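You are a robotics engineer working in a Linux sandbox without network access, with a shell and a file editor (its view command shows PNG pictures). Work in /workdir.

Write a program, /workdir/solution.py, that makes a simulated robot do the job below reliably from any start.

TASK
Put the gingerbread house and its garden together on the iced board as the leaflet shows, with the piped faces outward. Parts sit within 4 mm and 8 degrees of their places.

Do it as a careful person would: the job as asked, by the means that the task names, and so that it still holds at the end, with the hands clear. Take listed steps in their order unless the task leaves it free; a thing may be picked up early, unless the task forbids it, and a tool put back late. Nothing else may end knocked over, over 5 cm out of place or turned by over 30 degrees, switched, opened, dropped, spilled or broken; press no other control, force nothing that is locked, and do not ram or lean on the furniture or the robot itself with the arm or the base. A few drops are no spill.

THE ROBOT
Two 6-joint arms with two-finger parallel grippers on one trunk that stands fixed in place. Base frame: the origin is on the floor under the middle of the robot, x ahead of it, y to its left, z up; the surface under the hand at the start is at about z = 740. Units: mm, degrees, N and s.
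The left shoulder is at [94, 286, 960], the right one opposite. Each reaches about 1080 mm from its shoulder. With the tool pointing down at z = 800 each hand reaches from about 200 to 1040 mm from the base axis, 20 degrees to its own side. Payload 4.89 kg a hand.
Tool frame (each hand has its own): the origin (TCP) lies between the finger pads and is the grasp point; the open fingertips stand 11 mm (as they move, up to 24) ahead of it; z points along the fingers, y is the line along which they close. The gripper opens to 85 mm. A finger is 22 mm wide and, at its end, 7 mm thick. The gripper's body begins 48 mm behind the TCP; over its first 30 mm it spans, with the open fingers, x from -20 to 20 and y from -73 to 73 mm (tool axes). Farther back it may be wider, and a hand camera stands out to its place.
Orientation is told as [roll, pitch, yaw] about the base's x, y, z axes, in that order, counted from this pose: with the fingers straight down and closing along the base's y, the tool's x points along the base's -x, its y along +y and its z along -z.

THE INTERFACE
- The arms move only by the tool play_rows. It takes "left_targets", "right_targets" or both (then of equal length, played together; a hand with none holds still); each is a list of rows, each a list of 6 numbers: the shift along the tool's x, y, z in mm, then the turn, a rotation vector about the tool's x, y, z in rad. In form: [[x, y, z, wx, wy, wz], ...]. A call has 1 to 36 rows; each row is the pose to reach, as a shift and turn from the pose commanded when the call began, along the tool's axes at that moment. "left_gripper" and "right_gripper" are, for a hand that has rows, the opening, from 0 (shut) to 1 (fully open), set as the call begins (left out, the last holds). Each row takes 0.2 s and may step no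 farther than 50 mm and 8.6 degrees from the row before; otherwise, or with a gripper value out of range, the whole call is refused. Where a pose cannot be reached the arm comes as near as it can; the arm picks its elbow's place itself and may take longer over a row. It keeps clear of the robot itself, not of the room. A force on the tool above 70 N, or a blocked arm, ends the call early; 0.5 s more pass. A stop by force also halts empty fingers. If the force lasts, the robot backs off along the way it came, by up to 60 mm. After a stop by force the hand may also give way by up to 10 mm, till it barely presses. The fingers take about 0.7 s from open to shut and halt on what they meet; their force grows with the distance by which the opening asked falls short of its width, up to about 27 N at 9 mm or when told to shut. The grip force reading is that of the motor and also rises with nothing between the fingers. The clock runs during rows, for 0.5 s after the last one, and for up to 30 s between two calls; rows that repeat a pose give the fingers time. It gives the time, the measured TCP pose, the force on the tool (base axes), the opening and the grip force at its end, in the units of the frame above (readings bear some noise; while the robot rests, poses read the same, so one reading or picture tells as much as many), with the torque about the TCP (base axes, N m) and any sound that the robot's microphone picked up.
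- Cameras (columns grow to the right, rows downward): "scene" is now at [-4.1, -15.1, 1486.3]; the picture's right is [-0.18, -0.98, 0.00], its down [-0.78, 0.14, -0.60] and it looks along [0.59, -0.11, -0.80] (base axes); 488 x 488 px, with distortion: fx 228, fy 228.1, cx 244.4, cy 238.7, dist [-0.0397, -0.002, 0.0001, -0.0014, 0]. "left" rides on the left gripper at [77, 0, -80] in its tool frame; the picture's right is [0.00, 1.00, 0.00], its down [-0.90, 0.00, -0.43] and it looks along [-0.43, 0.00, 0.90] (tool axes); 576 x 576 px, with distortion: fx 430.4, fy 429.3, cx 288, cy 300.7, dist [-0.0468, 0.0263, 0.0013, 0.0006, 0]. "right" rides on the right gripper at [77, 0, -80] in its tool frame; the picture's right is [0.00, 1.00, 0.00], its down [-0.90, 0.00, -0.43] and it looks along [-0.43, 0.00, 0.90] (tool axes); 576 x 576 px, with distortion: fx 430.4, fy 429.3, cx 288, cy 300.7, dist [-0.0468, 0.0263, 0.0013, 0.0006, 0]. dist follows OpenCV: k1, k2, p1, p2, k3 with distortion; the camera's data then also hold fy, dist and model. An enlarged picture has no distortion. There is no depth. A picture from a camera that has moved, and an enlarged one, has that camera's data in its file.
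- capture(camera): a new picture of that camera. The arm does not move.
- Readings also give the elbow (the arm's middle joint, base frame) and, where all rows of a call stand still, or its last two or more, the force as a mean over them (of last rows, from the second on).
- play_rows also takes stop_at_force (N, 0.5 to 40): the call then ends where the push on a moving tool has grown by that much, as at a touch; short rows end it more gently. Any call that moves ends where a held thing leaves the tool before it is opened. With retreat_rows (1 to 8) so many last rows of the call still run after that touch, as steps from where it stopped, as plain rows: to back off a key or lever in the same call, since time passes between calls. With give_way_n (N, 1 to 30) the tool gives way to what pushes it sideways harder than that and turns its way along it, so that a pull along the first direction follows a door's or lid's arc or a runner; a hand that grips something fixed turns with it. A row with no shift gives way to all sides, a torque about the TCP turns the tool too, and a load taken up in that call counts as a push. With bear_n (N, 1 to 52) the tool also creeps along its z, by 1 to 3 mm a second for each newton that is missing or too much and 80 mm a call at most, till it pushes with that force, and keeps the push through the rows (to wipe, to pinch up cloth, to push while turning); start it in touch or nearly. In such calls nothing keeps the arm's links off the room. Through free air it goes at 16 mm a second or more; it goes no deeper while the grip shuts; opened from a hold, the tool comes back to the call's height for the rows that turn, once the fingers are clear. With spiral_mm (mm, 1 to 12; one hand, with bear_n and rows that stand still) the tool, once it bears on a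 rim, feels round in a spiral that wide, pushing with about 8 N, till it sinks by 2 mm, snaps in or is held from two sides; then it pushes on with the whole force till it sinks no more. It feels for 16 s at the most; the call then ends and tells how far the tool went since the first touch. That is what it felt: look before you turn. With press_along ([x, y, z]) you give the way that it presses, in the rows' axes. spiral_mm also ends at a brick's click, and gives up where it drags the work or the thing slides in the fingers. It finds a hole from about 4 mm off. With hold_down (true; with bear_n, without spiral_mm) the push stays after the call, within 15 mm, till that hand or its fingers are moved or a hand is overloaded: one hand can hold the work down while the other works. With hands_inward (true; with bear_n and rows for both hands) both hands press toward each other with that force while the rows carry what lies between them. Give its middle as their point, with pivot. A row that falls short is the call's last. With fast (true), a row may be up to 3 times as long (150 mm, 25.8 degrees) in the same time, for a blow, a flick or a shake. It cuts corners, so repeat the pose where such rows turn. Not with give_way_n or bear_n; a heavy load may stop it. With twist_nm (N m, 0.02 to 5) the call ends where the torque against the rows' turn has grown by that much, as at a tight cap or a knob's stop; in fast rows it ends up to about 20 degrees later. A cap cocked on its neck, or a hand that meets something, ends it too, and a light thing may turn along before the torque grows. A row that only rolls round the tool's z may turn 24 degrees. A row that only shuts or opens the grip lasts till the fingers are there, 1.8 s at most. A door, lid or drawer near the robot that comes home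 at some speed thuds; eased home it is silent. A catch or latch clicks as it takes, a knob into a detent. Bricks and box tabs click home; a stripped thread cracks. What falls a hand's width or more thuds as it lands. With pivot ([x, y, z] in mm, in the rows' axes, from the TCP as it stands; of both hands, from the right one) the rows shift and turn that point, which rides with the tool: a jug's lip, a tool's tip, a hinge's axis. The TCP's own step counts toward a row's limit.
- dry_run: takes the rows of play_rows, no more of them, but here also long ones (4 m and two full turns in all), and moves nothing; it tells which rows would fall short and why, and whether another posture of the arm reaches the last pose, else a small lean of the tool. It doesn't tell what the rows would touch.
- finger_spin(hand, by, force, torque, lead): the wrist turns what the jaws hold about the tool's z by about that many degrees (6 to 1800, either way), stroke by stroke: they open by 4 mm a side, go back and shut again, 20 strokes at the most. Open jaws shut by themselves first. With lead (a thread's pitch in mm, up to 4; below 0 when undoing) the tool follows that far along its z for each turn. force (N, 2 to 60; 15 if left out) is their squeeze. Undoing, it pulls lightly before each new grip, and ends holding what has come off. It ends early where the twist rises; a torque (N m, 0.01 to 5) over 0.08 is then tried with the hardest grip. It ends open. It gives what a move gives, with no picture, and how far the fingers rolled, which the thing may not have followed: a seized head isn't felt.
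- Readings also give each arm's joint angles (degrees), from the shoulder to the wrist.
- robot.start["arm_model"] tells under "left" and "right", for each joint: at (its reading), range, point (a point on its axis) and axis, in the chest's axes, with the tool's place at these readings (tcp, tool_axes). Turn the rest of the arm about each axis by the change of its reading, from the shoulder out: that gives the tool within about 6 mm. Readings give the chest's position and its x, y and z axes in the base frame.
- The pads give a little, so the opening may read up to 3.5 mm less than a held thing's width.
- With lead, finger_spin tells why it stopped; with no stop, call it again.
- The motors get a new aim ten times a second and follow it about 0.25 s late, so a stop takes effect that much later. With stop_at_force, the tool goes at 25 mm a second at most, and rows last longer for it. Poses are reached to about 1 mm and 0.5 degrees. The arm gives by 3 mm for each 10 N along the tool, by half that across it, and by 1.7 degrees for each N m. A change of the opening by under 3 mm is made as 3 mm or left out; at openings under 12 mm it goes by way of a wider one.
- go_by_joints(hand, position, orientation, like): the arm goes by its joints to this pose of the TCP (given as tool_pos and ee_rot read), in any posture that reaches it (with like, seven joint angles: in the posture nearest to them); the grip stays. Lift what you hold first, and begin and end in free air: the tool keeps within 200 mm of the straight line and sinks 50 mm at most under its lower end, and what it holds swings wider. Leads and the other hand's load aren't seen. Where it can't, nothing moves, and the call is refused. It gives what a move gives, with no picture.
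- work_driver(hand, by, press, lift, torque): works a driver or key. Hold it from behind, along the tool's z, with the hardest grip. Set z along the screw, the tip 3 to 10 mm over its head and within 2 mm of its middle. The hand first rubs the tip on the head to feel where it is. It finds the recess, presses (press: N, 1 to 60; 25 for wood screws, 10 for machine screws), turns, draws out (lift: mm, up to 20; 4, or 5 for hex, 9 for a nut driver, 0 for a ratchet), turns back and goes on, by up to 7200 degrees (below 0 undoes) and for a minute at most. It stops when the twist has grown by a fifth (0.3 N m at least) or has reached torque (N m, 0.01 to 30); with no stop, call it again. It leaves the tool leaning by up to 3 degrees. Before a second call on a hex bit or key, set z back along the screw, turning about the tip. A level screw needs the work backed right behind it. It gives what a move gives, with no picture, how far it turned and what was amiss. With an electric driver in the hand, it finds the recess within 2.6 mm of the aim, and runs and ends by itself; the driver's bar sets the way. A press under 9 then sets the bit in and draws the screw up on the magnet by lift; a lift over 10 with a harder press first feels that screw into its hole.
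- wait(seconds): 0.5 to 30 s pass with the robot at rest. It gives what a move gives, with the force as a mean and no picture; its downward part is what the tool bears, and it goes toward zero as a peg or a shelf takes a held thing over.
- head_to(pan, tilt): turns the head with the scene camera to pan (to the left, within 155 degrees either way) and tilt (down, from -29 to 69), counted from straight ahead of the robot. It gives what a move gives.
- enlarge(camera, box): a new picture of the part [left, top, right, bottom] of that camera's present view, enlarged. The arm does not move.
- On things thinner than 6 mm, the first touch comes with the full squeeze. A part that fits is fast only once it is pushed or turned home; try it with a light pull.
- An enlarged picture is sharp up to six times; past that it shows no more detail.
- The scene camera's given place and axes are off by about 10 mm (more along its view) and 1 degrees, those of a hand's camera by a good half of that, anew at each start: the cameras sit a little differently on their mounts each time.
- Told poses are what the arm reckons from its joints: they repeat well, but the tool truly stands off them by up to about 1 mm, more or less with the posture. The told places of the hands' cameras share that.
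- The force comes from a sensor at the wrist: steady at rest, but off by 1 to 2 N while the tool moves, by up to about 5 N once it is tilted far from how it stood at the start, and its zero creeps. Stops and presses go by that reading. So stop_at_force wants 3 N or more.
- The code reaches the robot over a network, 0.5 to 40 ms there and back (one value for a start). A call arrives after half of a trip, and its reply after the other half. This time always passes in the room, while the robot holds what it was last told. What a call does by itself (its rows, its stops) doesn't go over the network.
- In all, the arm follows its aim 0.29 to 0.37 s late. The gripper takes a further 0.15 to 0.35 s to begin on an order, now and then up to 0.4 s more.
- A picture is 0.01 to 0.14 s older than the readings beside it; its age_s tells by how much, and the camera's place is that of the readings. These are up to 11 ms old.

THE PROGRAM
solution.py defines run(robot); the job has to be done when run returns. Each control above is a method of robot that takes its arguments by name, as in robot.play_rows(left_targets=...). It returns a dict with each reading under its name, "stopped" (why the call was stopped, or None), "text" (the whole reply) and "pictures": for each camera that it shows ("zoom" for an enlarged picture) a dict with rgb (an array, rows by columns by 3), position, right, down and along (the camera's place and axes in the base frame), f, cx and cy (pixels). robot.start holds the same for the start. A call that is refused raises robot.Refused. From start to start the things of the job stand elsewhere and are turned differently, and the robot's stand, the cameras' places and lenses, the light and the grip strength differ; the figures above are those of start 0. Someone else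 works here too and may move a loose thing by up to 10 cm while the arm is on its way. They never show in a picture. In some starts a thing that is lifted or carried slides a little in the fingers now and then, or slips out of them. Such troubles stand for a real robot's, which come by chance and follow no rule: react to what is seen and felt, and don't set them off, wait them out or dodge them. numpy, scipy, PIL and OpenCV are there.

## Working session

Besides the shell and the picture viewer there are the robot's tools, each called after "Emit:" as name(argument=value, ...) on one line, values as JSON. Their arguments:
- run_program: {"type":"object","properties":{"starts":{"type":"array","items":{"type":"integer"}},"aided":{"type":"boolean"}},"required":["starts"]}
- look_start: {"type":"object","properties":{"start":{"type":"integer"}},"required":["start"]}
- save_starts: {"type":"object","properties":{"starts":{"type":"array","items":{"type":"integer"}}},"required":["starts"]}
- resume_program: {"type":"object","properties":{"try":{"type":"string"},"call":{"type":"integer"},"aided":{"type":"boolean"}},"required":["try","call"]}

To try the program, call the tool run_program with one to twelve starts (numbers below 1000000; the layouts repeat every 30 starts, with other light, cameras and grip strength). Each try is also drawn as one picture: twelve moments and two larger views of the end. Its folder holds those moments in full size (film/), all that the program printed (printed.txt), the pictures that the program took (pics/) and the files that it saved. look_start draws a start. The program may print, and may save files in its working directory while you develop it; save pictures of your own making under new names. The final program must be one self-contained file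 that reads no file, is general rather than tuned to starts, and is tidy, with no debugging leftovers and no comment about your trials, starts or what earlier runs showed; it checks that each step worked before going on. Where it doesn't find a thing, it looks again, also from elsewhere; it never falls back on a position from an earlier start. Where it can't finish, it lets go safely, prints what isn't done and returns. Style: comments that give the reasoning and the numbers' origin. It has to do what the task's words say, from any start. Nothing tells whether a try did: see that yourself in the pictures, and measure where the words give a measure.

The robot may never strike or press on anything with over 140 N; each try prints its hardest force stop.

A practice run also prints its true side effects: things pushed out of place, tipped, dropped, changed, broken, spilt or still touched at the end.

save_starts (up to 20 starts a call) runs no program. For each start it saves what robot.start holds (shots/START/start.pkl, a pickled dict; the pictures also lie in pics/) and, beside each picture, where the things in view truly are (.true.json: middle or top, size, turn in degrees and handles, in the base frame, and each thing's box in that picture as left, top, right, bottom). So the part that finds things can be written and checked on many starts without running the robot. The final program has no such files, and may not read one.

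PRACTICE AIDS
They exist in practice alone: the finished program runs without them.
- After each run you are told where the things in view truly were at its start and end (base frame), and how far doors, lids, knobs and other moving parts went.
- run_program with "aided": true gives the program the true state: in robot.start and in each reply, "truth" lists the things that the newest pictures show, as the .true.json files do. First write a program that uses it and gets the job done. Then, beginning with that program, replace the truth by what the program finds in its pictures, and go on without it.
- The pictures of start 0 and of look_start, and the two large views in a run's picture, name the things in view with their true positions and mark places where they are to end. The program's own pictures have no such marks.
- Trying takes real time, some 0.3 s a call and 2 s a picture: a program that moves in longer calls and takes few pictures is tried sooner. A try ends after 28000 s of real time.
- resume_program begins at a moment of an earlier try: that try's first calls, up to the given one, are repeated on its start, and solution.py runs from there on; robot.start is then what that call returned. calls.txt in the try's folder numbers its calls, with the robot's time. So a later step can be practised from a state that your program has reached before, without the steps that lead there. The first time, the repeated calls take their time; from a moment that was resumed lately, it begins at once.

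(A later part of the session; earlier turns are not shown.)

```bash
cd /workdir; cat src/e_plan.py
```

```text
# ------------------------------------------------------------------ planning
# A part goes from rest to rest in one hand. Where no single grasp suits both its rest and its place, it is
# set down on a rack in between and taken anew. Costs are plain scores: 1 is a slight drawback.

PLAY = 9      # the open jaws are this much wider than the part
BACK = 55.0   # the empty hand comes and goes this far along its fingers
REGRASP = 7.0

# The tool's pose in the part's frame, the part's width between the pads, and the opening to ask for.
Grasp = collections.namedtuple("Grasp", "tool width shut cost")
# A pose of the part at rest, and the shifts (base axes) by which it leaves that pose; the first just frees it.
Seat = collections.namedtuple("Seat", "pose way cost")
Move = collections.namedtuple("Move", "hand grasp take put last")


def grasps_at(tips, width, cost):
    """The two grasps, camera on either side, whose fingertips stand at a pose with z against the approach."""
    tool = tips @ frame(DOWN) @ shift(0, 0, -tip_reach(width))
    # The wide things, a lollipop's ball and the fence from end to end, are spoilt from about 8 N on.
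    # Asking 3 mm less than their width gives about 4 N. All else takes the full grip.
    shut = width - 3 if width > 20 else 0
    return [Grasp(tool, width, shut, cost), Grasp(tool @ turn(Z, 180), width, shut, cost)]


def biscuit_grasps(part):
    """Grasps of the two faces, all round the upper outline; large pad contact near the middle is best."""
    grasps = []
    pad = np.array([(x, 0, z) for x in np.arange(-10, 11, 2) for z in np.arange(1, 37, 2)])  # 4 mm2 each
    fine = part.kind == "fence"  # it has the least room, so it gets the most choice
    for lean, aside in itertools.product(np.arange(-60, 61, 7.5 if fine else 15), range(-60, 61, 5 if fine else 10)):
        start = shift(part.middle) @ turn(Y, lean) @ shift(aside, 0, 200)
        entry = part.cast(start[:3, 3], -start[None, :3, 2])[0][0]
        for depth in (11, 15, 20, 26, 32) if np.isfinite(entry) else ():
            tips = start @ shift(0, 0, -entry - depth)
            touching = apply(tips, pad)[part.distance(apply(tips, pad)) < 0]
            if len(touching) >= 40 and touching[:, 2].min() > 16:
                cost = (lean / 40) ** 2 + (touching[:, 0].mean() / 30) ** 2 + 150 / len(touching)
                grasps += grasps_at(tips, 7, cost)
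    if part.kind == "fence":  # by its ends, the hand is slim toward the house
        for lean, z in itertools.product(range(-24, 25, 2), (17, 21)):
            grasps += grasps_at(shift(0, 0, z) @ turn(X, lean) @ turn(Z, 90), 56, 3 + z / 17 + (lean / 40) ** 2)
    return grasps


def candy_grasps():
    """The pads' lowest corner reaches only a little past the middle, as the roofs' edges stand there."""
    grasps = []
    for x, lean, roll in itertools.product((0, -20, 20, -45, 45), range(-45, 46, 15), range(-30, 31, 15)):
        edge = -11 * np.sign(lean)
        tips = turn(X, roll) @ shift(x, 0, -4 - abs(lean) / 25) @ turn(Y, lean) @ shift(edge, 0, 0)
        grasps += grasps_at(tips, 10, (lean / 25) ** 2 + (roll / 20) ** 2 + (x / 40) ** 2)
    return grasps


def lollipop_grasps():
    """Grasps of the ball. To stand a lying lollipop up, the hand takes it at a slant, pointing along the stick."""
    grasps = []
    for lean in (0, 12, -12, 24, -24, 36, -36):
        grasps += grasps_at(turn(Y, lean) @ shift(0, 0, -14), 23, (lean / 25) ** 2)
    for swing, lean in itertools.product(range(0, 360, 15), (0, 12, 22, 30, 38, 46, 54)):
        if abs(np.sin(np.radians(swing))) < 0.9:  # else the stick would meet a pad
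            # The pad's lower corner stays 2.3 mm above the ground. Shallow grasps, also with one finger
            # raised, are for a ball that lies against an edge.
            inset = (BALL - 2.3) / (np.cos(np.radians(lean)) + np.sin(np.radians(lean)))
            for roll, depth in ((0, inset), (0, 4.5), (16, 4), (-16, 4))[:4 if lean < 40 else 1]:
                tips = inv(LYING) @ turn(Z, swing) @ turn(Y, -lean) @ turn(X, roll)
                cost = 0.5 + (lean / 50) ** 2 + 4 * np.sin(np.radians(swing)) ** 2 + (3 if depth < 5 else 0)
                grasps += grasps_at(tips @ shift(11 - inset, 0, -depth), 23, cost)
    # The nearer the stick comes to the line of sight, the more of it the ball hides from the hand's camera.
    angles = [np.degrees(np.arccos(unit(apply(grasp.tool, CAMERA[:3, 3]))[2])) for grasp in grasps]
    return [grasp._replace(cost=grasp.cost + max(55 - angle, 0) / 6) for grasp, angle in zip(grasps, angles)]


@functools.lru_cache(None)
def grasps_of(part):
    grasps = {"candy": candy_grasps, "lollipop": lollipop_grasps}.get(part.kind, lambda: biscuit_grasps(part))()
    return [g for g in grasps if gripper(g.width + PLAY).distance(apply(inv(g.tool), skin(part))).min() > 0.5]


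def straight_up(pose, height, cost=0.0):
    return Seat(pose, np.array([Z * height, Z * (height + 18)]), cost)


def seats_at(part, pose, height=17):
    """The seats that are one and the same rest, as the part's shape doesn't tell them apart."""
    if part.kind == "lollipop" and pose[2, 2] > 0.9:
        return [straight_up(turn_in_place(pose, angle), height) for angle in range(0, 360, 15)]
    if part.kind == "lollipop":
        side = unit(np.cross(pose[:3, 2], Z))
        pose = frame(np.c_[np.cross(side, pose[:3, 2]), side, pose[:3, 2]], pose[:3, 3])
    if part.kind == "candy":
        side = unit(np.cross(Z, pose[:3, 0]))
        pose = frame(np.c_[pose[:3, 0], side, np.cross(pose[:3, 0], side)], pose[:3, 3])
        return [straight_up(pose @ turn(Z, end) @ turn(X, roll), height) for end in (0, 180) for roll in (0, -15, 15)]
    return [straight_up(pose, height)]


def turn_in_place(pose, angle):
    return shift(pose[:3, 3]) @ turn(Z, angle) @ frame(pose[:3, :3])


def final_seats(part, place):
    """How a part may be let go so that it ends at its place."""
    if part.kind == "gable":  # it comes down past the whole height of the walls
        return seats_at(part, place, 74)
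    if part.kind == "candy":  # the fingers can't follow it all the way into the ridge
        return seats_at(part, shift(0, 0, 5) @ place)
    if part.kind == "roof":  # with its top raised, a finger under it clears the other roof
        return [straight_up(place @ turn(X, angle), 14, angle / 8) for angle in range(0, 25, 4)]
    if part.kind == "fence":
        # It may come in level under the roofs' overhang, lean away from them, and drop the last few mm.
        front = -place[:3, 1] * 35
        ways = ([Z * 17, Z * 35], [Z * 17, front + Z * 17, front + Z * 50])
        return [Seat(shift(0, 0, short) @ place @ turn(X, lean), np.array(way) - Z * short,
                     (short + lean + len(way)) / 3) for short, lean, way in itertools.product((0, 4), (0, 4), ways)]
    return seats_at(part, place)


def spare_rests(part, racks, others, spots):
    """Free places where the part can wait for a new grasp: on the racks, or at bare `spots` of the table."""
    garden = racks[1].pose
    if part.kind == "lollipop":
        poses = [garden @ shift(x, -60, RACK_FLOOR + STICK) for x in (-40, 40)]
        poses += [shift(spot + Z * BALL) @ turn(Z, angle) @ LYING
                  for spot in (*apply(garden, [(0, -60, RACK_FLOOR)]), *spots) for angle in range(0, 360, 20)]
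    elif part.kind == "candy":
        poses = [garden @ shift(x, y, 24) for x in (-40, 40) for y in (0, 60, 120)]
    else:
        slots = [rack.pose @ shift(x, y, RACK_FLOOR) for rack in racks for y in rack.slots
                 for x in ((0,) if part.half[0] > 30 else (-45, 0, 45))]
        poses = [slot @ turn(Z, angle) for slot in slots for angle in (0, 180)]
    loose = [body for body in others if body not in racks]
    return [seats_at(part, pose) for pose in poses
            if clearance(apply(shift(0, 0, 9) @ pose, skin(part)), 0, loose, 8) >= 8
            and (pose[2, 2] > 0.9 or clearance(apply(shift(0, 0, 4) @ pose, skin(part)), 0, racks, 3) >= 3)]


def strain(hand, tools):
    """The cost of reaching tool poses: endless out of reach, and growing toward the joints' limits."""
    joints = joints_for(hand, tools)
    room = np.minimum(joints - JOINT_LOW, JOINT_HIGH - joints)
    return np.where(in_range(joints), np.sum((1 - room / (20, 20, 20, 20, 20, 4)).clip(0) ** 2, -1) * 2, np.inf)


def crowding(hand, grasp, seat, others):
    """The cost of how near arm and hand come to other things at a seat, empty and loaded; endless if too near."""
    tool = seat.pose @ grasp.tool
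    empty = [tool @ shift(0, 0, -back) for back in (0, 12, 30, BACK)]
    corners = np.r_[[np.zeros(3)], seat.way]
    loaded = [shift(a + (b - a) * k) @ tool for a, b in zip(corners, corners[1:]) for k in (0.5, 1)]
    room = 8.0
    for poses, play, every in (([tool], PLAY, 5), ([tool], PLAY, 1), (empty[1:], PLAY, 1), (loaded, 0, 1)):
        points = skin(gripper(grasp.width + play))[::every]
        # The fingertips' places are known best; all behind them gets a margin.
        room = clearance(swept(points, poses), np.where(points[:, 2] > 16, 0, 1.0), others, room)
        if room < 0.5:
            return np.inf
        if every > 1:
            arm = arm_clearance(hand, joints_for(hand, np.array([tool, empty[-1], loaded[-1]])), others, 35)
            if arm < 4:
                return np.inf
    return 10 / (room + 0.5) - 10 / 8.5 + 100 / arm - 100 / 35


def plan_moves(part, goal, spares, others, shunned=(), at_first=None):
    """The cheapest moves that bring a part, from its rest or from a hand, to a seat of the goal, and their cost.

    This is Dijkstra's search over rests and grasps. Crowding is slow to work out, so that is only done when a
    candidate comes to the front of the queue. `shunned` lists the hands and tool poses at which something has
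    gone wrong. With `at_first`, the first move is made among these bodies instead, and only to a spare rest.
    """
    grasps = [part.hold(), *grasps_of(part)] if part.hand else grasps_of(part)
    tools = np.array([grasp.tool for grasp in grasps])
    rests = [[] if part.hand else seats_at(part, part.pose), goal, *spares]
    seats = [seat for rest in rests for seat in rest]
    rest_of = np.repeat(np.arange(len(rests)), [len(rest) for rest in rests])
    cost = np.zeros((2, len(grasps), len(seats)))
    for (h, hand), (s, seat) in itertools.product(enumerate(HANDS), enumerate(seats)):
        at = seat.pose @ tools
        ends = np.array([at, at @ shift(0, 0, -BACK), *(shift(v) @ at for v in seat.way)])
        # With the fingers nearer to level than 25 degrees, the wrist would come too close to the table.
        cost[h, :, s] = np.where(at[:, 2, 2] < -0.42, strain(hand, ends).max(0) + seat.cost, np.inf)
        for tool in (tool for other, tool in shunned if other == hand):
            cost[h, :, s] += 6 * (np.sum(((at - tool) / (0.4, 0.4, 0.4, 15)) ** 2, (1, 2)) < 1)
    put_cost = np.where(rest_of == 0, np.inf, cost + np.where(rest_of == 1, 0, REGRASP))
    ahead = put_cost.min(2)
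    queue, order, done = [], itertools.count(), set()

    def push(total, guess, *entry):
        if np.isfinite(total + guess):
            heapq.heappush(queue, (total + guess, next(order), total, guess, *entry))

    def take_from(rest, total, path):
        for h, g, s in np.argwhere(np.isfinite(cost + ahead[..., None]) & (rest_of == rest)):
            push(total + grasps[g].cost + cost[h, g, s], ahead[h, g], False, (*path, (h, g, s)))

    @functools.lru_cache(None)
    def crowded(h, g, s, early):
        return np.inf if early and rest_of[s] == 1 else crowding(HANDS[h], grasps[g], seats[s], early or others)

    if part.hand:
        push(0.0, 0.0, True, ((HANDS.index(part.hand), 0, 0),))
    take_from(0, 0.0, ())
    while queue:
        _, _, total, guess, checked, path = heapq.heappop(queue)
        h, g, s = path[-1]
        holding = len(path) % 2
        early = tuple(at_first) if at_first and len(path) <= 2 else None
        state = (h, g, bool(early)) if holding else rest_of[s]
        if state in done:
            continue
        if not checked:
            push(total + crowded(h, g, s, early), guess, True, path)
            continue
        done.add(state)
        if holding:
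            for s in np.flatnonzero(np.isfinite(put_cost[h, g])):
                push(total + put_cost[h, g, s], 0.0, False, (*path, (h, g, s)))
        elif state == 1:
            return total, [Move(HANDS[h], grasps[g], seats[s], seats[to], rest_of[to] == 1)
                           for (h, g, s), (_, _, to) in zip(path[::2], path[1::2])]
        else:
            take_from(state, total, path)
    return np.inf, []


def open_spots(kit, count=5):
    """Places on the table amid the kit, well apart, with room for a lollipop and the fingers round it."""
    hull = ConvexHull(np.concatenate([apply(body.pose, body.corners)[:, :2] for body in kit])).equations
    grid = np.array([(x, y, TABLE) for x in range(300, 1000, 15) for y in range(-700, 700, 15)])
    grid = grid[(grid[:, :2] @ hull[:, :2].T + hull[:, 2]).max(1) < -30]
    room = np.min([body.distance(apply(inv(body.pose), grid + Z * 5)) - 25 * (body.name == "leaflet") for body in kit], 0)
    spots = []
    while len(spots) < count and room.max() > 32:
        spots.append(grid[room.argmax()])
        room[np.linalg.norm(grid - spots[-1], axis=1) < 110] = 0
    return spots


def raised(hand, joints, level):
    """The arm swung up about its shoulder, keeping the tool's attitude, until the TCP is at a level."""
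    steps = joints - np.outer(np.arange(0, 60, 0.5), (0, 1, 0, 1, 0, 0))
    steps = steps[:max(1, np.argmin(np.r_[np.all((steps > JOINT_LOW - 1)[:, [1, 3]], 1), False]))]
    return steps[np.argmax(np.r_[skeleton(hand, steps[:-1])[0][:, 2, 3] >= level, True])]


def between(hand, start, end):
    """Joint angles from one posture to another, so close that the tool steps 35 mm or 7 degrees at most."""
    tools = skeleton(hand, np.linspace(start, end, 21))[0]
    most = max(max(distance / 35, angle / 7) for distance, angle in map(gap, tools, tools[1:]))
    return np.linspace(start, end, int(20 * most) + 2)[1:]


def plan_route(hand, start, goal, points, bodies):
    """The lowest clear way up, across and down, as three arrays of tool poses; None if there is none.

    `points` are those of the gripper and its load, in the tool frame.
    """
    def room(joints):
        finer = np.r_[joints, (joints[1:] + joints[:-1]) / 2]
        hand_room = min(clearance(apply(tool, points), 0, bodies, 30) for tool in skeleton(hand, finer)[0])
        return np.array([hand_room, arm_clearance(hand, finer, bodies, 30)])

    ends = joints_for(hand, np.array([start, goal]))
    if not np.isfinite(ends).all():
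        return None
    # Going up and down may be as tight as the ends themselves are; going across wants 25 mm.
    wanted = [np.minimum(room(ends[:1]) - 2, 6), 25, np.minimum(room(ends[1:]) - 2, 6)]
    for level in range(int(TABLE) + 200, int(TABLE) + 600, 40):
        first, second = (raised(hand, end, level) for end in ends)
        legs = [between(hand, ends[0], first), between(hand, first, second), between(hand, second, ends[1])]
        if all(np.all(room(legs[i]) >= wanted[i]) for i in (1, 0, 2)):
            return [skeleton(hand, leg)[0] for leg in legs]
    return None
```

```bash
cd /workdir; cat src/f_find.py src/g_robot.py
```

```text
# ------------------------------------------------------------------- searching
# To find a thing anywhere, the pictures are mapped onto level planes over all that the arms can reach.

CELL = 4.0
PLANE = np.stack(np.meshgrid(np.arange(150, 1250, CELL), np.arange(-850, 850, CELL), 0, indexing="ij"), -1)[:, :, 0]


def plan_view(sight, shot, height):
    """The colours of a shot on the level plane at a height over the table, and where they are valid."""
    pixels = shot.pixels(apply(inv(sight.eye(shot)), PLANE + Z * (TABLE + height))).clip(-9, 9999).astype(np.float32)
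    valid = np.ones(shot.size[::-1], np.uint8)
    for body in shot.limbs:
        for corners in (apply(sight.seen_from(shot, body), solid.corners) for solid in body.solids):
            if corners[:, 2].min() > 5:
                cv2.fillConvexPoly(valid, cv2.convexHull(shot.pixels(corners).astype(np.int32)), 0)
    valid = cv2.erode(valid, np.ones((21, 21), np.uint8), borderValue=0)
    return shot.colours(pixels), cv2.remap(valid, pixels[..., 0], pixels[..., 1], cv2.INTER_NEAREST)


def slopes(sight, shots, material, height):
    """Per cell of a plane, the direction in which a material's cue rises, as a vector up to 1 long."""
    # From afar, wood must be told from biscuit as well as from the table: it is the yellower of the two.
    feature, least = (lambda c: c[..., 1] - c[..., 2], 14) if material == "wood" else CUES[material]
    total, count = np.zeros((*PLANE.shape[:2], 2), np.float32), 0.3
    for shot in shots:
        colours, valid = plan_view(sight, shot, height)
        slope = np.stack(np.gradient(cv2.GaussianBlur(feature(colours), (0, 0), 1.2)), -1) * valid[..., None]
        total += slope / np.sqrt(np.sum(slope ** 2, -1, keepdims=True) + (least / 3) ** 2)
        count = count + valid[..., None]
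    return cv2.GaussianBlur((total / count).astype(np.float32), (0, 0), 0.8).transpose(2, 0, 1)


def peaks(scores, count, apart):
    """The indices of the highest points of a map that lie some cells apart."""
    scores = scores.copy()
    for _ in range(count):
        i, j = np.unravel_index(scores.argmax(), scores.shape)
        yield i, j
        scores[max(i - apart, 0):i + apart + 1, max(j - apart, 0):j + apart + 1] = -np.inf


def likely_poses(sight, shots, body, count=3):
    """Poses on the table at which the edges of a body's plainest material lie on steps of that material's cue."""
    material = {"board": "sheet", "leaflet": "ink"}.get(body.name, "wood")
    probes = []
    for solid in (*body.solids, *body.marks):
        for point, along in solid.edges[:, :2] if solid.material == material else ():
            across = unit(np.cross(along, Z))
            probes.append((point, across * np.sign(across @ (point - solid.corners.mean(0)))))
    points, outward = np.moveaxis(np.random.default_rng(0).permutation(probes)[:90], 1, 0)
    heights = (points[:, 2] / 16).round() * 16
    rim = int(np.linalg.norm(points[:, :2], axis=1).max() / CELL) + 2
    maps = {h: np.pad(slopes(sight, shots, material, h), ((0, 0), (rim, rim), (rim, rim))) for h in set(heights)}
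    rows, columns = PLANE.shape[:2]
    angles = np.arange(0, 360, 4)
    scores = np.zeros((len(angles), *PLANE[::2, ::2].shape[:2]), np.float32)
    for score, angle in zip(scores, angles):
        cells = (apply(turn(Z, angle), points) / CELL).round().astype(int) + rim
        for (i, j, _), (x, y, _), h in zip(cells, apply(turn(Z, angle), outward).tolist(), heights):
            slope = maps[h][:, i:i + rows:2, j:j + columns:2]
            score -= x * slope[0] + y * slope[1]
    return [shift(PLANE[2 * i, 2 * j] + Z * TABLE) @ turn(Z, angles[scores[:, i, j].argmax()])
            for i, j in peaks(scores.max(0), count, 2)]


def likely_balls(sight, shots, colour, count=4):
    """Places of round spots that have more of a colour than nearly all around them."""
    weights = np.float32((1, -2, 1) if colour == "red" else (-0.2, 1.2, -1))
    heights = BALL + np.array([0, RACK_FLOOR, 20])  # on the table, on a rack, on its rails or the board
    scores = []
    for height in heights:
        total, seen = 0, 1
        for shot in shots:
            colours, valid = plan_view(sight, shot, height)
            tint = cv2.GaussianBlur(colours @ weights, (0, 0), 0.9)
            ring = [np.roll(tint, (4.4 * heading(a)[:2]).round().astype(int), (0, 1)) for a in range(0, 360, 45)]
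            total, seen = total + (tint - np.sort(ring, 0)[-2]).clip(0) * valid, seen + valid
        scores.append(total / seen)
    scores = np.array(scores)
    return [PLANE[i, j] + Z * (TABLE + heights[scores[:, i, j].argmax()]) for i, j in peaks(scores.max(0), count, 5)]


def streaks(sight, shot, ball, ways):
    """For directions from a lollipop's ball, how much like its stick the picture looks there.

    The stick is a pale, even bar that ends at the right length. It may be lighter or darker than what lies
    behind it. Where it would be in view and isn't, that counts against the direction.
    """
    def colours(points):
        return np.log(shot.colours(shot.pixels(points).clip(-9, 9999)) + 12)

    def step(a, b):
        return np.linalg.norm(a - b, axis=-1)

    pose = sight.seen_from(shot, ball)
    along = ways[:, None] @ pose[:3, :3].T
    ray = unit(pose[:3, 3] + along * STICK)
    aside = unit(cross(ray, along))
    onward = cross(aside, ray)
    whole = along * STICK + onward * (3 * np.abs(dot(along, ray))[..., None] - 1.4)  # to just inside the tip's outline
    stick = pose[:3, 3] + whole * np.linspace(0.3, 1, 12)[:, None]
    before, first, second, after = (colours(stick + aside * mm) for mm in (-4.8, -1.3, 1.3, 4.8))
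    inner = (first + second) / 2
    pale = ((0.55 - np.ptp(inner, axis=-1)) / 0.15).clip(0, 1)
    score = (np.minimum(step(before, first), step(second, after)) - step(first, second) / 2).clip(0, 0.2) * pale - 0.05
    # A coarse depth map round the ball tells which places are hidden.
    size = 1.5 * shot.f / pose[2, 3]
    cells, which = np.unique((shot.pixels(stick) / size).round() @ (1, 1j), return_inverse=True)
    pixels = np.c_[cells.real, cells.imag] * size
    depth = np.where(shot.shows(pixels, 6), sight.cast(shot, shot.rays(pixels))[0], 0)[which.reshape(score.shape)]
    seen = depth > np.linalg.norm(stick, axis=-1) - 1.5
    score[:, 2:] -= (step(inner[:, 2:], inner[:, 1:-1]) - 0.2).clip(0, 0.3) * seen[:, 1:-1] * seen[:, :-2]
    score[:, -1:] += 2 * step(inner[:, -1:], colours(stick[:, -1:] + onward * 2.8)).clip(0, 0.2) * (score[:, -1:] > 0)
    return np.sum(score * seen, 1)


def fit_lollipop(sight, shots, part, reach, cone):
    """Fit the ball, turn the stick to the streak that runs from it, and fit the whole.

    The ball may be off by `reach` and the stick by `cone`. Returns the share of the outline that matches.
    """
    ball = Body("ball", part.solids[:1], pose=part.pose, hand=part.hand)
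    others = Sight([ball if body is part else body for body in sight.bodies])
    others.mounts = sight.mounts
    pixels = max(reach * shot.f / np.linalg.norm(sight.seen_from(shot, ball)[:3, 3]) for shot in shots)
    others.fit(shots, [ball], {ball: (reach, reach, reach, 0, 0, 0)}, (int(pixels) + 4, int(pixels / 2) + 3, 3, 2))
    k = np.arange(8000) + 0.5  # directions about 2.3 degrees apart
    ways = np.sqrt(1 - (1 - k / 4000) ** 2)[:, None] * heading(137.508 * k) + (k / 4000 - 1)[:, None] * Z
    off = np.degrees(np.arccos(-ways[:, 2])) / cone
    ways, off = ways[off < 2], off[off < 2]
    axis = -ways[np.argmax(sum(streaks(others, shot, ball, ways) for shot in shots) - off ** 2 / 2)]
    part.set(ball.pose @ turn(unit(np.cross(Z, axis)), np.degrees(np.arccos(axis[2]))), part.carrier, part.hand)
    return sight.fit(shots, [part], {part: (1, 1, 1, 3, 3, 0)}, (5, 3, 2))[part]


def find_lollipop(sight, shots, part, others):
    """Find a lollipop anywhere among the other bodies; tells whether that worked."""
    for place in likely_balls(sight, shots, part.materials[0]):
        part.set(shift(place))
        if fit_lollipop(sight, shots, part, 6, 999) > 0.7 and clearance(part.pose[None, :3, 3], 6, others, 1) > 0:
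            return True
    part.set(None)
    return False


def find_among(sight, shots, part, poses):
    """Find a part at or near one of some poses; tells whether that worked."""
    tried = [(0.62, part.pose)]  # the least share of the outline that has to match
    for pose in poses:
        part.set(pose)
        tried.append((sight.fit(shots, [part], {part: (12, 2, 2, 6, 3, 3)}, (12, 7, 4, 2))[part], part.pose))
    best = max(tried, key=lambda entry: entry[0])
    part.set(best[1])
    return best is not tried[0]


def find_stand(sight, shots, body):
    """Find the board, a rack or the leaflet anywhere, with what it carries; tells whether that worked."""
    seen = [body] + [other for other in sight.bodies if other.carrier is body]
    angles = (0,) if body.name == "leaflet" else (0, 180)  # a half turn doesn't change the others' outlines
    mounts = sight.mounts
    tried = [(0.62, None, mounts)]  # the least share of the outlines that has to match
    for pose in likely_poses(sight, shots, body):
        for angle in angles:
            body.set(pose @ turn(Z, angle))
            sight.mounts = dict(mounts)
            shares = sight.fit(shots, seen, {body: (15, 15, 0, 0, 0, 5), **sight.doubts}, (12, 7, 4, 2))
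            tried.append((np.mean(list(shares.values())), body.pose, sight.mounts))
        if max(entry[0] for entry in tried) > 0.75:
            break
    _, body.local, sight.mounts = max(tried, key=lambda entry: entry[0])
    return body.pose is not None


# ------------------------------------------------------------------ controls


class Mishap(Exception):
    """A step didn't go as planned."""


class Lost(Mishap):
    """A thing isn't where it was thought to be."""


def polyline(corners, step):
    """Poses from the first corner through the others, at most `step` mm and 4 degrees apart."""
    poses = []
    for start, end in zip(corners, corners[1:]):
        distance, angle = gap(start, end)
        count, whole = int(max(distance / step, angle / 4)) + 1, to_step(inv(start) @ end)
        poses += [start @ from_step(whole * (i + 1) / count) for i in range(count)]
    return poses


class Arms:
    """The robot's controls, in poses of the base frame."""

    def __init__(self, robot):
        self.robot = robot
        self.read(robot.start)
        self.lenses = {camera: Shot(camera, picture) for camera, picture in robot.start["pictures"].items()}
        self.cameras = {hand: inv(self.tools[hand]) @ self.lenses[hand].told for hand in HANDS}

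    def read(self, reply):
        self.reading = reply
        self.tools = {hand: frame(Rotation.from_euler("xyz", reply[hand + "_ee_rot"], degrees=True).as_matrix() @ DOWN,
                                  reply[hand + "_tool_pos"]) for hand in HANDS}
        return reply["stopped"]

    def width(self, hand):
        return self.reading[hand + "_gripper_width"]

    def play(self, hand, poses, **options):
        """Pass through poses and rest at the last. Returns why the robot stopped short, if it did."""
        poses = [*poses, poses[-1]]
        for first in range(0, len(poses), 24):  # 24 rows of 7 degrees stay under half a turn
            rows = [to_step(inv(self.tools[hand]) @ pose).tolist() for pose in poses[first:first + 24]]
            if self.read(self.robot.play_rows(**{hand + "_targets": rows}, **options)):
                return self.reading["stopped"]
        return None

    def line(self, hand, goal, step=12.0, **options):
        return self.play(hand, polyline([self.tools[hand], goal], step), **options)

    @staticmethod
    def must(stopped):
        if stopped:
            raise Mishap(f"the arm stopped: {stopped}")

    def settle(self, hand, goal):
        """Go to a pose and take out what the joints' play leaves over."""
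        for _ in range(3):
            stopped = self.line(hand, goal)
            distance, angle = gap(self.tools[hand], goal)
            if stopped or distance + 1.5 * angle < 0.55:  # a degree counts as it does 85 mm from the TCP
                return stopped
        return None

    def feel_in(self, hand):
        """Bear down lightly and feel round for the slot."""
        self.read(self.robot.play_rows(**{hand + "_targets": [[0.0] * 6] * 5}, bear_n=8, spiral_mm=3,
                                       press_along=(-self.tools[hand][2, :3]).tolist()))

    def jaws(self, hand, opening):
        self.read(self.robot.play_rows(**{hand + "_targets": [[0.0] * 6] * 3, hand + "_gripper": opening / 85}))

    def wait(self, seconds):
        self.read(self.robot.wait(seconds=seconds))

    def shoot(self, camera, box=None):
        reply = self.robot.enlarge(camera=camera, box=box) if box else self.robot.capture(camera=camera)
        shot = Shot(camera, reply["pictures"]["zoom" if box else camera])
        if camera in HANDS:  # the camera's place is told more finely than the tool's
            self.tools[camera] = shot.told @ inv(self.cameras[camera])
        shot.tools = dict(self.tools)
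        shot.limbs = [body for hand in HANDS
                      for body in (gripper(min(round(self.width(hand)), 85), hand), arm_at(hand, self.tools[hand]))]
        return shot
```

```bash
cd /workdir; cat src/h_cell.py src/i_job.py
```

```text
# ----------------------------------------------------------- moving and looking
# One hand works while the other waits high at its own side and lends its camera. That second view matters:
# a hand's own camera sees the biscuit that it holds edge-on.

SIDE = {"left": 1, "right": -1}
OTHER = {"left": "right", "right": "left"}
AHEAD = 25.6  # a hand's camera looks this much farther ahead than its fingers point
# Spreads for Sight.fit.
STANDING = (3, 3, 0.5, 0, 0, 1)         # a rack or the board, near where it was last seen
SLOTTED = (2.5, 1, 0.4, 3, 0.4, 1)      # a biscuit, in the play of its slot
RESTING = {"lollipop": (4, 4, 4, 12, 12, 0), "candy": (3, 2, 2, 0, 2, 2), "roof": (2, 1, 1, 2, 1, 1)}
ASKANCE = (0.7, 0.7, 0.7, 0.12, 0.12, 0.12)  # a far camera, whose arm's errors show at that distance


def camera_at(place, azimuth, tilt):
    """The tool pose that puts its camera at a place, looking some degrees off straight down toward an azimuth."""
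    return shift(place) @ turn(Z, azimuth) @ turn(Y, AHEAD - tilt) @ frame(DOWN) @ shift(-CAMERA[:3, 3])


class Cell:
    """The robot and the kit as far as it is known, with the ways of moving among it and of seeing it."""

    def __init__(self, robot):
        self.arms = Arms(robot)
        self.board, self.racks = make_board(), [make_house_rack(), make_garden_rack()]
        self.kit = [self.board, *self.racks, make_leaflet()]
        self.parts = make_parts(*self.racks)
        self.sight = Sight(self.kit + self.parts)
        self.level = TABLE

    def obstacles(self, without=None):
        return [body for body in self.sight.bodies if body.pose is not None and not body.hand and body is not without]

    def load(self, hand):
        return next((part for part in self.parts if part.hand == hand), None)

    def travel(self, hand, goal):
        """Take a hand, with what it holds, up, across and down to a pose."""
        points, load = skin(gripper(round(self.arms.width(hand))))[::2], self.load(hand)
        if load:
            points = np.r_[points, apply(load.pose, skin(load))]
        legs = plan_route(hand, self.arms.tools[hand], goal, points, self.obstacles())
        if legs is None:
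            raise Mishap(f"the {hand} hand has no clear way")
        self.arms.must(self.arms.play(hand, np.concatenate(legs)))

    def watch(self, hand, point):
        """Take a hand to its lookout, out of the other's way, with a point well within its picture."""
        place = np.array([450, 500 * SIDE[hand], 1330])
        ray = point - place
        now = self.arms.tools[hand] @ CAMERA
        if np.linalg.norm(now[:3, 3] - place) > 20 or unit(ray) @ now[:3, 2] < np.cos(np.radians(13)):
            tilt = np.degrees(np.arccos(-unit(ray)[2]))
            self.travel(hand, camera_at(place, np.clip(bearing(ray), -110, 110), min(tilt + 5, 60)))

    def close_up(self, camera, point, radius):
        """An enlarged picture of what lies within a radius of a point; six times is the most that is sharp."""
        lens = self.arms.lenses[camera]
        told = self.arms.tools[camera] @ self.arms.cameras[camera] if camera in HANDS else lens.told
        seen = apply(inv(told @ self.sight.mounts[camera]), point)
        half = np.clip(radius * lens.f / seen[2], lens.size[0] / 12, lens.size[0] / 2 - 1)
        middle = lens.pixels(seen).clip(half, lens.size - half)
        return self.arms.shoot(camera, np.r_[middle - half, middle + half].round().tolist())

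    def look(self, hand, point, radius=110):
        """Pictures of a place from the working hand, from the other hand's lookout and from the head."""
        self.watch(OTHER[hand], point)
        return [self.arms.shoot(hand), self.close_up(OTHER[hand], point, radius), self.close_up("scene", point, radius)]

    def stand_under(self, pose):
        """The board or the rack that lies under a pose, if any."""
        return next((body for body in self.kit[:3]
                     if np.all(np.abs(apply(inv(body.pose), pose[:3, 3])[:2]) < body.half[:2])), None)

    def fit(self, shots, part, stands, spread, reaches=(16, 9, 4, 2)):
        """Fit a part and some stands, with what they carry; all but the first picture may be slightly askance.

        Returns the shares of the outlines that match.
        """
        free = {**{stand: STANDING for stand in stands}, **{shot.camera: ASKANCE for shot in shots[1:]}}
        bodies = [body for body in self.sight.bodies if body is not part and (body in free or body.carrier in free)]
        for stand in stands:  # each posture's own error in height mustn't add up
            stand.local[2, 3] = self.level
        mounts = dict(self.sight.mounts)
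        if part.kind == "lollipop":
            shares = self.sight.fit(shots, bodies, free, reaches)
            shares[part] = fit_lollipop(self.sight, shots, part, spread[0], spread[3])
        else:
            shares = self.sight.fit(shots, [part, *bodies], {part: spread, **free}, reaches)
        self.sight.mounts = mounts
        return shares

    def overviews(self):
        """Batches of pictures of the table from high above; each batch is from other places than the last."""
        batches = [[(560, 90, 0, 22), (600, 330, 0, 32), (450, 500, -50, 42)],
                   [(520, 450, 40, 32), (600, 200, -35, 10), (450, 500, -75, 25)],
                   [(640, 0, 20, 25), (500, 300, 90, 15), (450, 500, -20, 30)]]
        for batch in batches:
            shots = []
            for hand in HANDS:
                self.watch(OTHER[hand], np.array([750, 0, TABLE]))
                for x, y, azimuth, tilt in batch:
                    self.travel(hand, camera_at((x, y * SIDE[hand], 1340), azimuth * SIDE[hand], tilt))
                    shots.append(self.arms.shoot(hand))
            yield shots

    def views(self, hand, point, distance, count):
        """Clear poses that show a point from a distance, with the wrist turned as differently as can be."""
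        poses = [camera_at((0, 0, 0), azimuth, tilt)
                 for azimuth in range(-150, 151, 25) for tilt in (-10, 5, 20, 35, 50)]
        poses = np.array([shift(point - apply(pose @ CAMERA, (0, -0.1 * distance, distance))) @ pose for pose in poses])
        poses = [pose for pose in poses[strain(hand, poses) < 1]
                 if clearance(apply(pose, skin(gripper(85))), 0, self.obstacles(), 30) >= 30
                 and arm_clearance(hand, joints_for(hand, pose[None]), self.obstacles(), 40) >= 40]
        chosen = [frame(DOWN)]
        while poses and len(chosen) <= count:
            chosen.append(max(poses, key=lambda pose: min(gap(pose, other)[1] for other in chosen)))
        return sorted(chosen[1:], key=lambda pose: joints_for(hand, pose)[5])

    def survey(self):
        """Find the kit, and measure the hand cameras' mounts on it."""
        for hand in HANDS:  # nothing is known yet, so the hands first rise clear of the table
            self.arms.must(self.arms.line(hand, shift(0, 0, max(1200 - self.arms.tools[hand][2, 3], 0))
                                          @ self.arms.tools[hand], 35))
        far = []
        for batch in self.overviews():
            far += batch
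            if all([body.pose is not None or find_stand(self.sight, far, body) for body in self.kit]):
                break
        else:
            raise Mishap("the board, a rack or the leaflet is nowhere to be seen")
        near = []
        for hand in HANDS[::-1]:
            rack = min(self.racks, key=lambda body: np.linalg.norm(body.pose[:3, 3] - shoulder_of(hand)))
            self.watch(OTHER[hand], self.board.pose[:3, 3])
            for body, count in ((rack, 3), (self.board, 2)):
                for pose in self.views(hand, body.pose[:3, 3] + Z * 30, 330, count):
                    self.travel(hand, pose)
                    near.append(self.arms.shoot(hand))
        free = {**{body: (5, 5, 0.3, 0, 0, 1) for body in self.kit}, **{hand: self.sight.doubts[hand] for hand in HANDS}}
        self.watch(HANDS[0], self.board.pose[:3, 3])
        self.sight.fit(far + near, self.obstacles(), free, (14, 8, 4, 2))
        for radius in (900, 400):  # the head's camera is first aimed roughly, on a wide picture
            head = [self.close_up("scene", self.board.pose[:3, 3], radius)]
            self.sight.fit(head, self.obstacles(), {"scene": self.sight.doubts["scene"]}, (14, 9, 6, 4, 2))
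        self.sight.doubts = {}
        self.level = np.mean([body.pose[2, 3] for body in self.kit[:3]])
        for part in self.parts:
            if part.pose is None and not find_lollipop(self.sight, far + near, part, self.obstacles(part)):
                self.search(part)

    def search(self, part):
        """Look the whole table over again, for stands that have been moved and for a part, unless it is held."""
        shots = []
        for batch in self.overviews():
            shots += batch
            for body in self.kit:
                pose, seen = body.pose, [other for other in self.obstacles(part) if body in (other, other.carrier)]
                shares = self.sight.fit(shots, seen, {body: (3, 3, 0, 0, 0, 1)})
                if np.mean(list(shares.values())) < 0.55 and not find_stand(self.sight, shots, body):
                    body.set(pose)
            if part.hand or self.find(part, shots):
                return
        raise Lost(f"the {part.name} is nowhere to be seen")

    def find(self, part, shots):
        if part.kind == "lollipop":
            return find_lollipop(self.sight, shots, part, self.obstacles(part))
        # The outline doesn't tell which way the piped face looks, but a part that fell back can't have turned round.
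        rests = [rest[0].pose for rest in spare_rests(part, self.racks, self.obstacles(part), [])]
        poses = [pose for pose in (*rests, self.board.pose @ part.place) if pose[:, 1] @ part.pose[:, 1] > 0]
        poses.sort(key=lambda pose: gap(pose, part.pose)[0])
        found = find_among(self.sight, shots, part, [part.pose, *poses[:3]])
        part.set(part.pose, self.stand_under(part.pose))
        return found


# --------------------------------------------------------------------- the job

TOUCH = 5.0  # N; well above the force reading's error, and harmless to a biscuit


class Job(Cell):
    """Takes the parts to their places, and mends what goes wrong on the way."""

    def __init__(self, robot):
        super().__init__(robot)
        self.shunned, self.done = [], []

    def measure(self, shots, part):
        """Refine the pose of a part at rest and of the stands near it; tells whether it was seen there."""
        stands = [body for body in self.kit[:3] if body.distance(apply(inv(body.pose), part.pose[None, :3, 3]))[0] < 90]
        return self.fit(shots, part, stands, RESTING.get(part.kind, SLOTTED))[part] > 0.5

    def holds(self, hand, grasp):
        """Empty jaws close to the opening asked; on a part, the pads give by up to 3.5 mm."""
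        return max(grasp.width - 3.6, grasp.shut + 0.7) < self.arms.width(hand) < grasp.width + 1.5

    def withdraw(self, hand, grasp):
        self.arms.jaws(hand, grasp.width + PLAY)
        self.arms.must(self.arms.line(hand, self.arms.tools[hand] @ shift(0, 0, -BACK), 6))

    def take(self, part, move):
        """Go to a part, look at it once more, grip it and lift it free."""
        hand, grasp, arms = move.hand, move.grasp, self.arms
        part.set(move.take.pose, part.carrier)
        self.watch(OTHER[hand], part.pose[:3, 3])
        arms.jaws(hand, grasp.width + PLAY)
        self.travel(hand, part.pose @ grasp.tool @ shift(0, 0, -BACK))
        if not self.measure(self.look(hand, apply(part.pose, part.middle)), part):
            raise Lost(f"the {part.name} isn't where it was")
        if part.astray(part.pose, move.take.pose) > 2:
            raise Mishap(f"the {part.name} lies differently")
        # On a lollipop, only the ball's place matters to the fingers.
        tool = frame((move.take.pose if part.kind == "lollipop" else part.pose)[:3, :3], part.pose[:3, 3]) @ grasp.tool
        arms.must(arms.line(hand, tool @ shift(0, 0, -40)))
        if arms.line(hand, tool, 5, stop_at_force=TOUCH):
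            arms.line(hand, tool @ shift(0, 0, -BACK), 6)
            raise Lost(f"the fingers met something on their way to the {part.name}")
        arms.settle(hand, tool)
        arms.jaws(hand, grasp.shut)
        if not self.holds(hand, grasp):
            self.withdraw(hand, grasp)
            raise Lost(f"the fingers didn't get the {part.name}")
        held = inv(arms.tools[hand]) @ part.pose
        pivot = np.zeros(3) if part.kind == "lollipop" else apply(inv(held), (0, 0, 12)) * (1, 0, 1)
        part.set(shift(0, -apply(held, pivot)[1], 0) @ held, hand=hand, pivot=pivot)  # the jaws centre it
        part.grasp, tool = grasp, arms.tools[hand]
        arms.must(arms.play(hand, polyline([tool, *(shift(v) @ tool for v in move.take.way)], 8)))
        if part.kind == "lollipop":  # by the house, the other cameras may not see its stick
            self.sight_in(part, None, apply(arms.tools[hand] @ part.pose, part.middle))

    def sight_in(self, part, stand, point):
        """Look at a held part and at the stand that it is to go on, and refine the poses of both."""
        if not self.holds(part.hand, part.grasp):
            raise Lost(f"the {part.name} has slipped out")
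        shots = self.look(part.hand, point, 60 + part.radius * 0.7)
        stands, start = [stand] if stand else [], part.local
        across = np.abs(start[1, :3])  # between the pads it can only slide along them, and turn about this axis
        lollipop = part.kind == "lollipop"
        shares = self.fit(shots, part, stands, (2, 2, 2, 10, 10, 0) if lollipop else (*1 - 0.3 * across, 0.6, 0.6, 0.6))
        if shares[part] < 0.8:  # perhaps it has slid
            close, part.local = part.local, start
            spread = (8, 8, 8, 30, 30, 0) if lollipop else (*8 - 7.5 * across, *0.5 + 8 * across)
            wide = self.fit(shots, part, [], spread, (45, 28, 16, 9, 4, 2))[part]
            if wide > shares[part] + 0.08:
                shares[part] = wide
            else:
                part.local = close
        if min(shares[body] for body in (part, *stands)) < 0.4:
            raise Lost(f"the {part.name} or its seat isn't where it should be")

    def put(self, part, move):
        """Carry a held part to a seat, set it in by sight and touch, and let it go."""
        hand, arms, way = move.hand, self.arms, move.put.way
        stand = self.stand_under(move.put.pose)
        seat = Body("seat", part.solids)
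        seat.set(move.put.pose, stand)

        def tool(offset=np.zeros(3)):
            return shift(offset) @ seat.pose @ inv(part.pose)

        def look():
            self.sight_in(part, stand, apply(seat.pose, part.middle) + way[0] / 2)

        def seated():
            foot = Z * part.corners[:, 2].min()
            off = apply(arms.tools[hand] @ part.pose, foot) - apply(seat.pose, foot)
            return off[2] < 2.5 and np.linalg.norm(off[:2]) < 4

        def approach(offsets):
            distance, angle = gap(part.hold().tool, move.grasp.tool)
            now = move.put._replace(pose=seat.pose)
            if (distance > 4 or angle > 5) and np.isinf(crowding(hand, part.hold(), now, self.obstacles())):
                raise Mishap(f"the {part.name} has slid in the fingers")
            if len(offsets):
                arms.must(arms.play(hand, polyline([arms.tools[hand], *map(tool, offsets)], 8)))
            arms.settle(hand, tool(way[0]))

        def back_out(offsets):
            now = arms.tools[hand]
            ends = [shift(*v[:2], max(tool(v)[2, 3] - now[2, 3], 0)) @ now for v in offsets]
            arms.play(hand, polyline([now, *ends], 8))

        self.watch(OTHER[hand], seat.pose[:3, 3])
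        self.travel(hand, tool(way[-1]))
        look()
        try:
            approach(way[::-1])
            for attempt in range(4):
                look()
                approach([])
                arms.line(hand, tool(), 2.5, stop_at_force=TOUCH)
                if attempt and not seated() and part.kind != "lollipop":
                    arms.feel_in(hand)
                if part.grasp.shut:  # so lightly held, it may have given way unfelt
                    look()
                if seated():
                    break
                back_out(way[:1])
            else:
                raise Mishap(f"the {part.name} doesn't go into its seat")
        except Mishap:
            back_out(way)
            raise
        # Once let go, a roof or the candy stick sinks into its place.
        sinks = move.last and part.kind in ("roof", "candy")
        part.set(self.board.pose @ part.place if sinks else arms.tools[hand] @ part.pose, stand)
        self.withdraw(hand, part.grasp)

    def astray(self, part):
        return part.astray(part.pose, self.board.pose @ part.place)

    def check(self, part, move):
        """Measure a part that has been let go, and from further sides if there is any doubt."""
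        point, start = apply(part.pose, part.middle), part.local
        shots = self.look(move.hand, point)
        if self.measure(shots, part) and (not move.last or self.astray(part) < 0.75):
            return
        for pose in self.views(move.hand, point, 260, 3):
            self.travel(move.hand, pose)
            shots.insert(0, self.arms.shoot(move.hand))
        part.local = start
        if not self.measure(shots, part):
            raise Lost(f"the {part.name} isn't where it was let go")

    def plan(self, part, others, at_first=None):
        spares = spare_rests(part, self.racks, others + (at_first or []), open_spots(self.kit))
        return plan_moves(part, final_seats(part, self.board.pose @ part.place), spares, others, self.shunned, at_first)

    def make(self, part, move):
        """Make a move. After a mishap, find out how things stand, so that the next move can be planned from there."""
        hand, seat = move.hand, move.take
        try:
            if not part.hand:
                self.take(part, move)
            seat = move.put
            self.put(part, move)
            self.check(part, move)
            return
        except Mishap as mishap:
            print(f"Trying again, as {mishap}.")
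            self.shunned.append((hand, seat.pose @ move.grasp.tool))
            lost = isinstance(mishap, Lost)
        if part.hand:
            self.arms.wait(1.5)  # till the jaws have closed on nothing, if the part is gone
            if not self.holds(hand, part.grasp):
                part.set(self.arms.tools[hand] @ part.pose)
                self.withdraw(hand, part.grasp)
                lost = True
        if lost:
            self.search(part)

    def clear_lollipops(self):
        """Move a lollipop to a spare rest beforehand, if the house will stand in the way of taking it."""
        for i, part in enumerate(self.parts):
            built = [Body(other.name, other.solids, pose=self.board.pose @ other.place) for other in self.parts[:i]]
            built += self.kit + self.parts[i + 1:]
            for _ in range(4 if part.kind == "lollipop" else 0):
                late = np.inf if part.hand else self.plan(part, built)[0]
                early, moves = self.plan(part, built, self.obstacles(part)) if late > 25 else (np.inf, [])
                if early + 3 >= late:
                    break
                self.make(part, moves[0])
            if part.hand:
                raise Mishap(f"there is no rest for the {part.name}")

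    def build(self):
        for part in self.parts:
            for _ in range(8):
                moves = self.plan(part, self.obstacles(part))[1]
                if not moves:
                    break
                self.make(part, moves[0])
                if not part.hand and self.astray(part) < 1:
                    self.done.append(part)
                    break
            if part.hand or self.astray(part) > 2:  # if it is only a little off, the next parts can still follow
                raise Mishap(f"the {part.name} can't be brought to its place")

    def leave(self):
        """Set down what is still held, and take both hands up and away."""
        for hand in HANDS:
            part = self.load(hand)
            if part:
                above = shift(open_spots(self.kit)[0] + Z * 200) @ frame(self.arms.tools[hand][:3, :3])
                self.travel(hand, above)
                self.arms.line(hand, shift(0, 0, -190) @ above, 5, stop_at_force=TOUCH)
                part.set(self.arms.tools[hand] @ part.pose)
                self.withdraw(hand, part.grasp)
            self.watch(hand, np.array([750, 0, TABLE]))


def run(robot):
    job = Job(robot)
    for steps in ((job.survey, job.clear_lollipops, job.build), (job.leave,)):
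        try:
            for step in steps:
                step()
        except (Mishap, robot.Refused) as trouble:
            print(f"Stopped, as {trouble}.")
    missing = [part.name for part in job.parts if part not in job.done]
    print("Not in place: " + ", ".join(missing) + "." if missing else "The house and its garden are together.")
```

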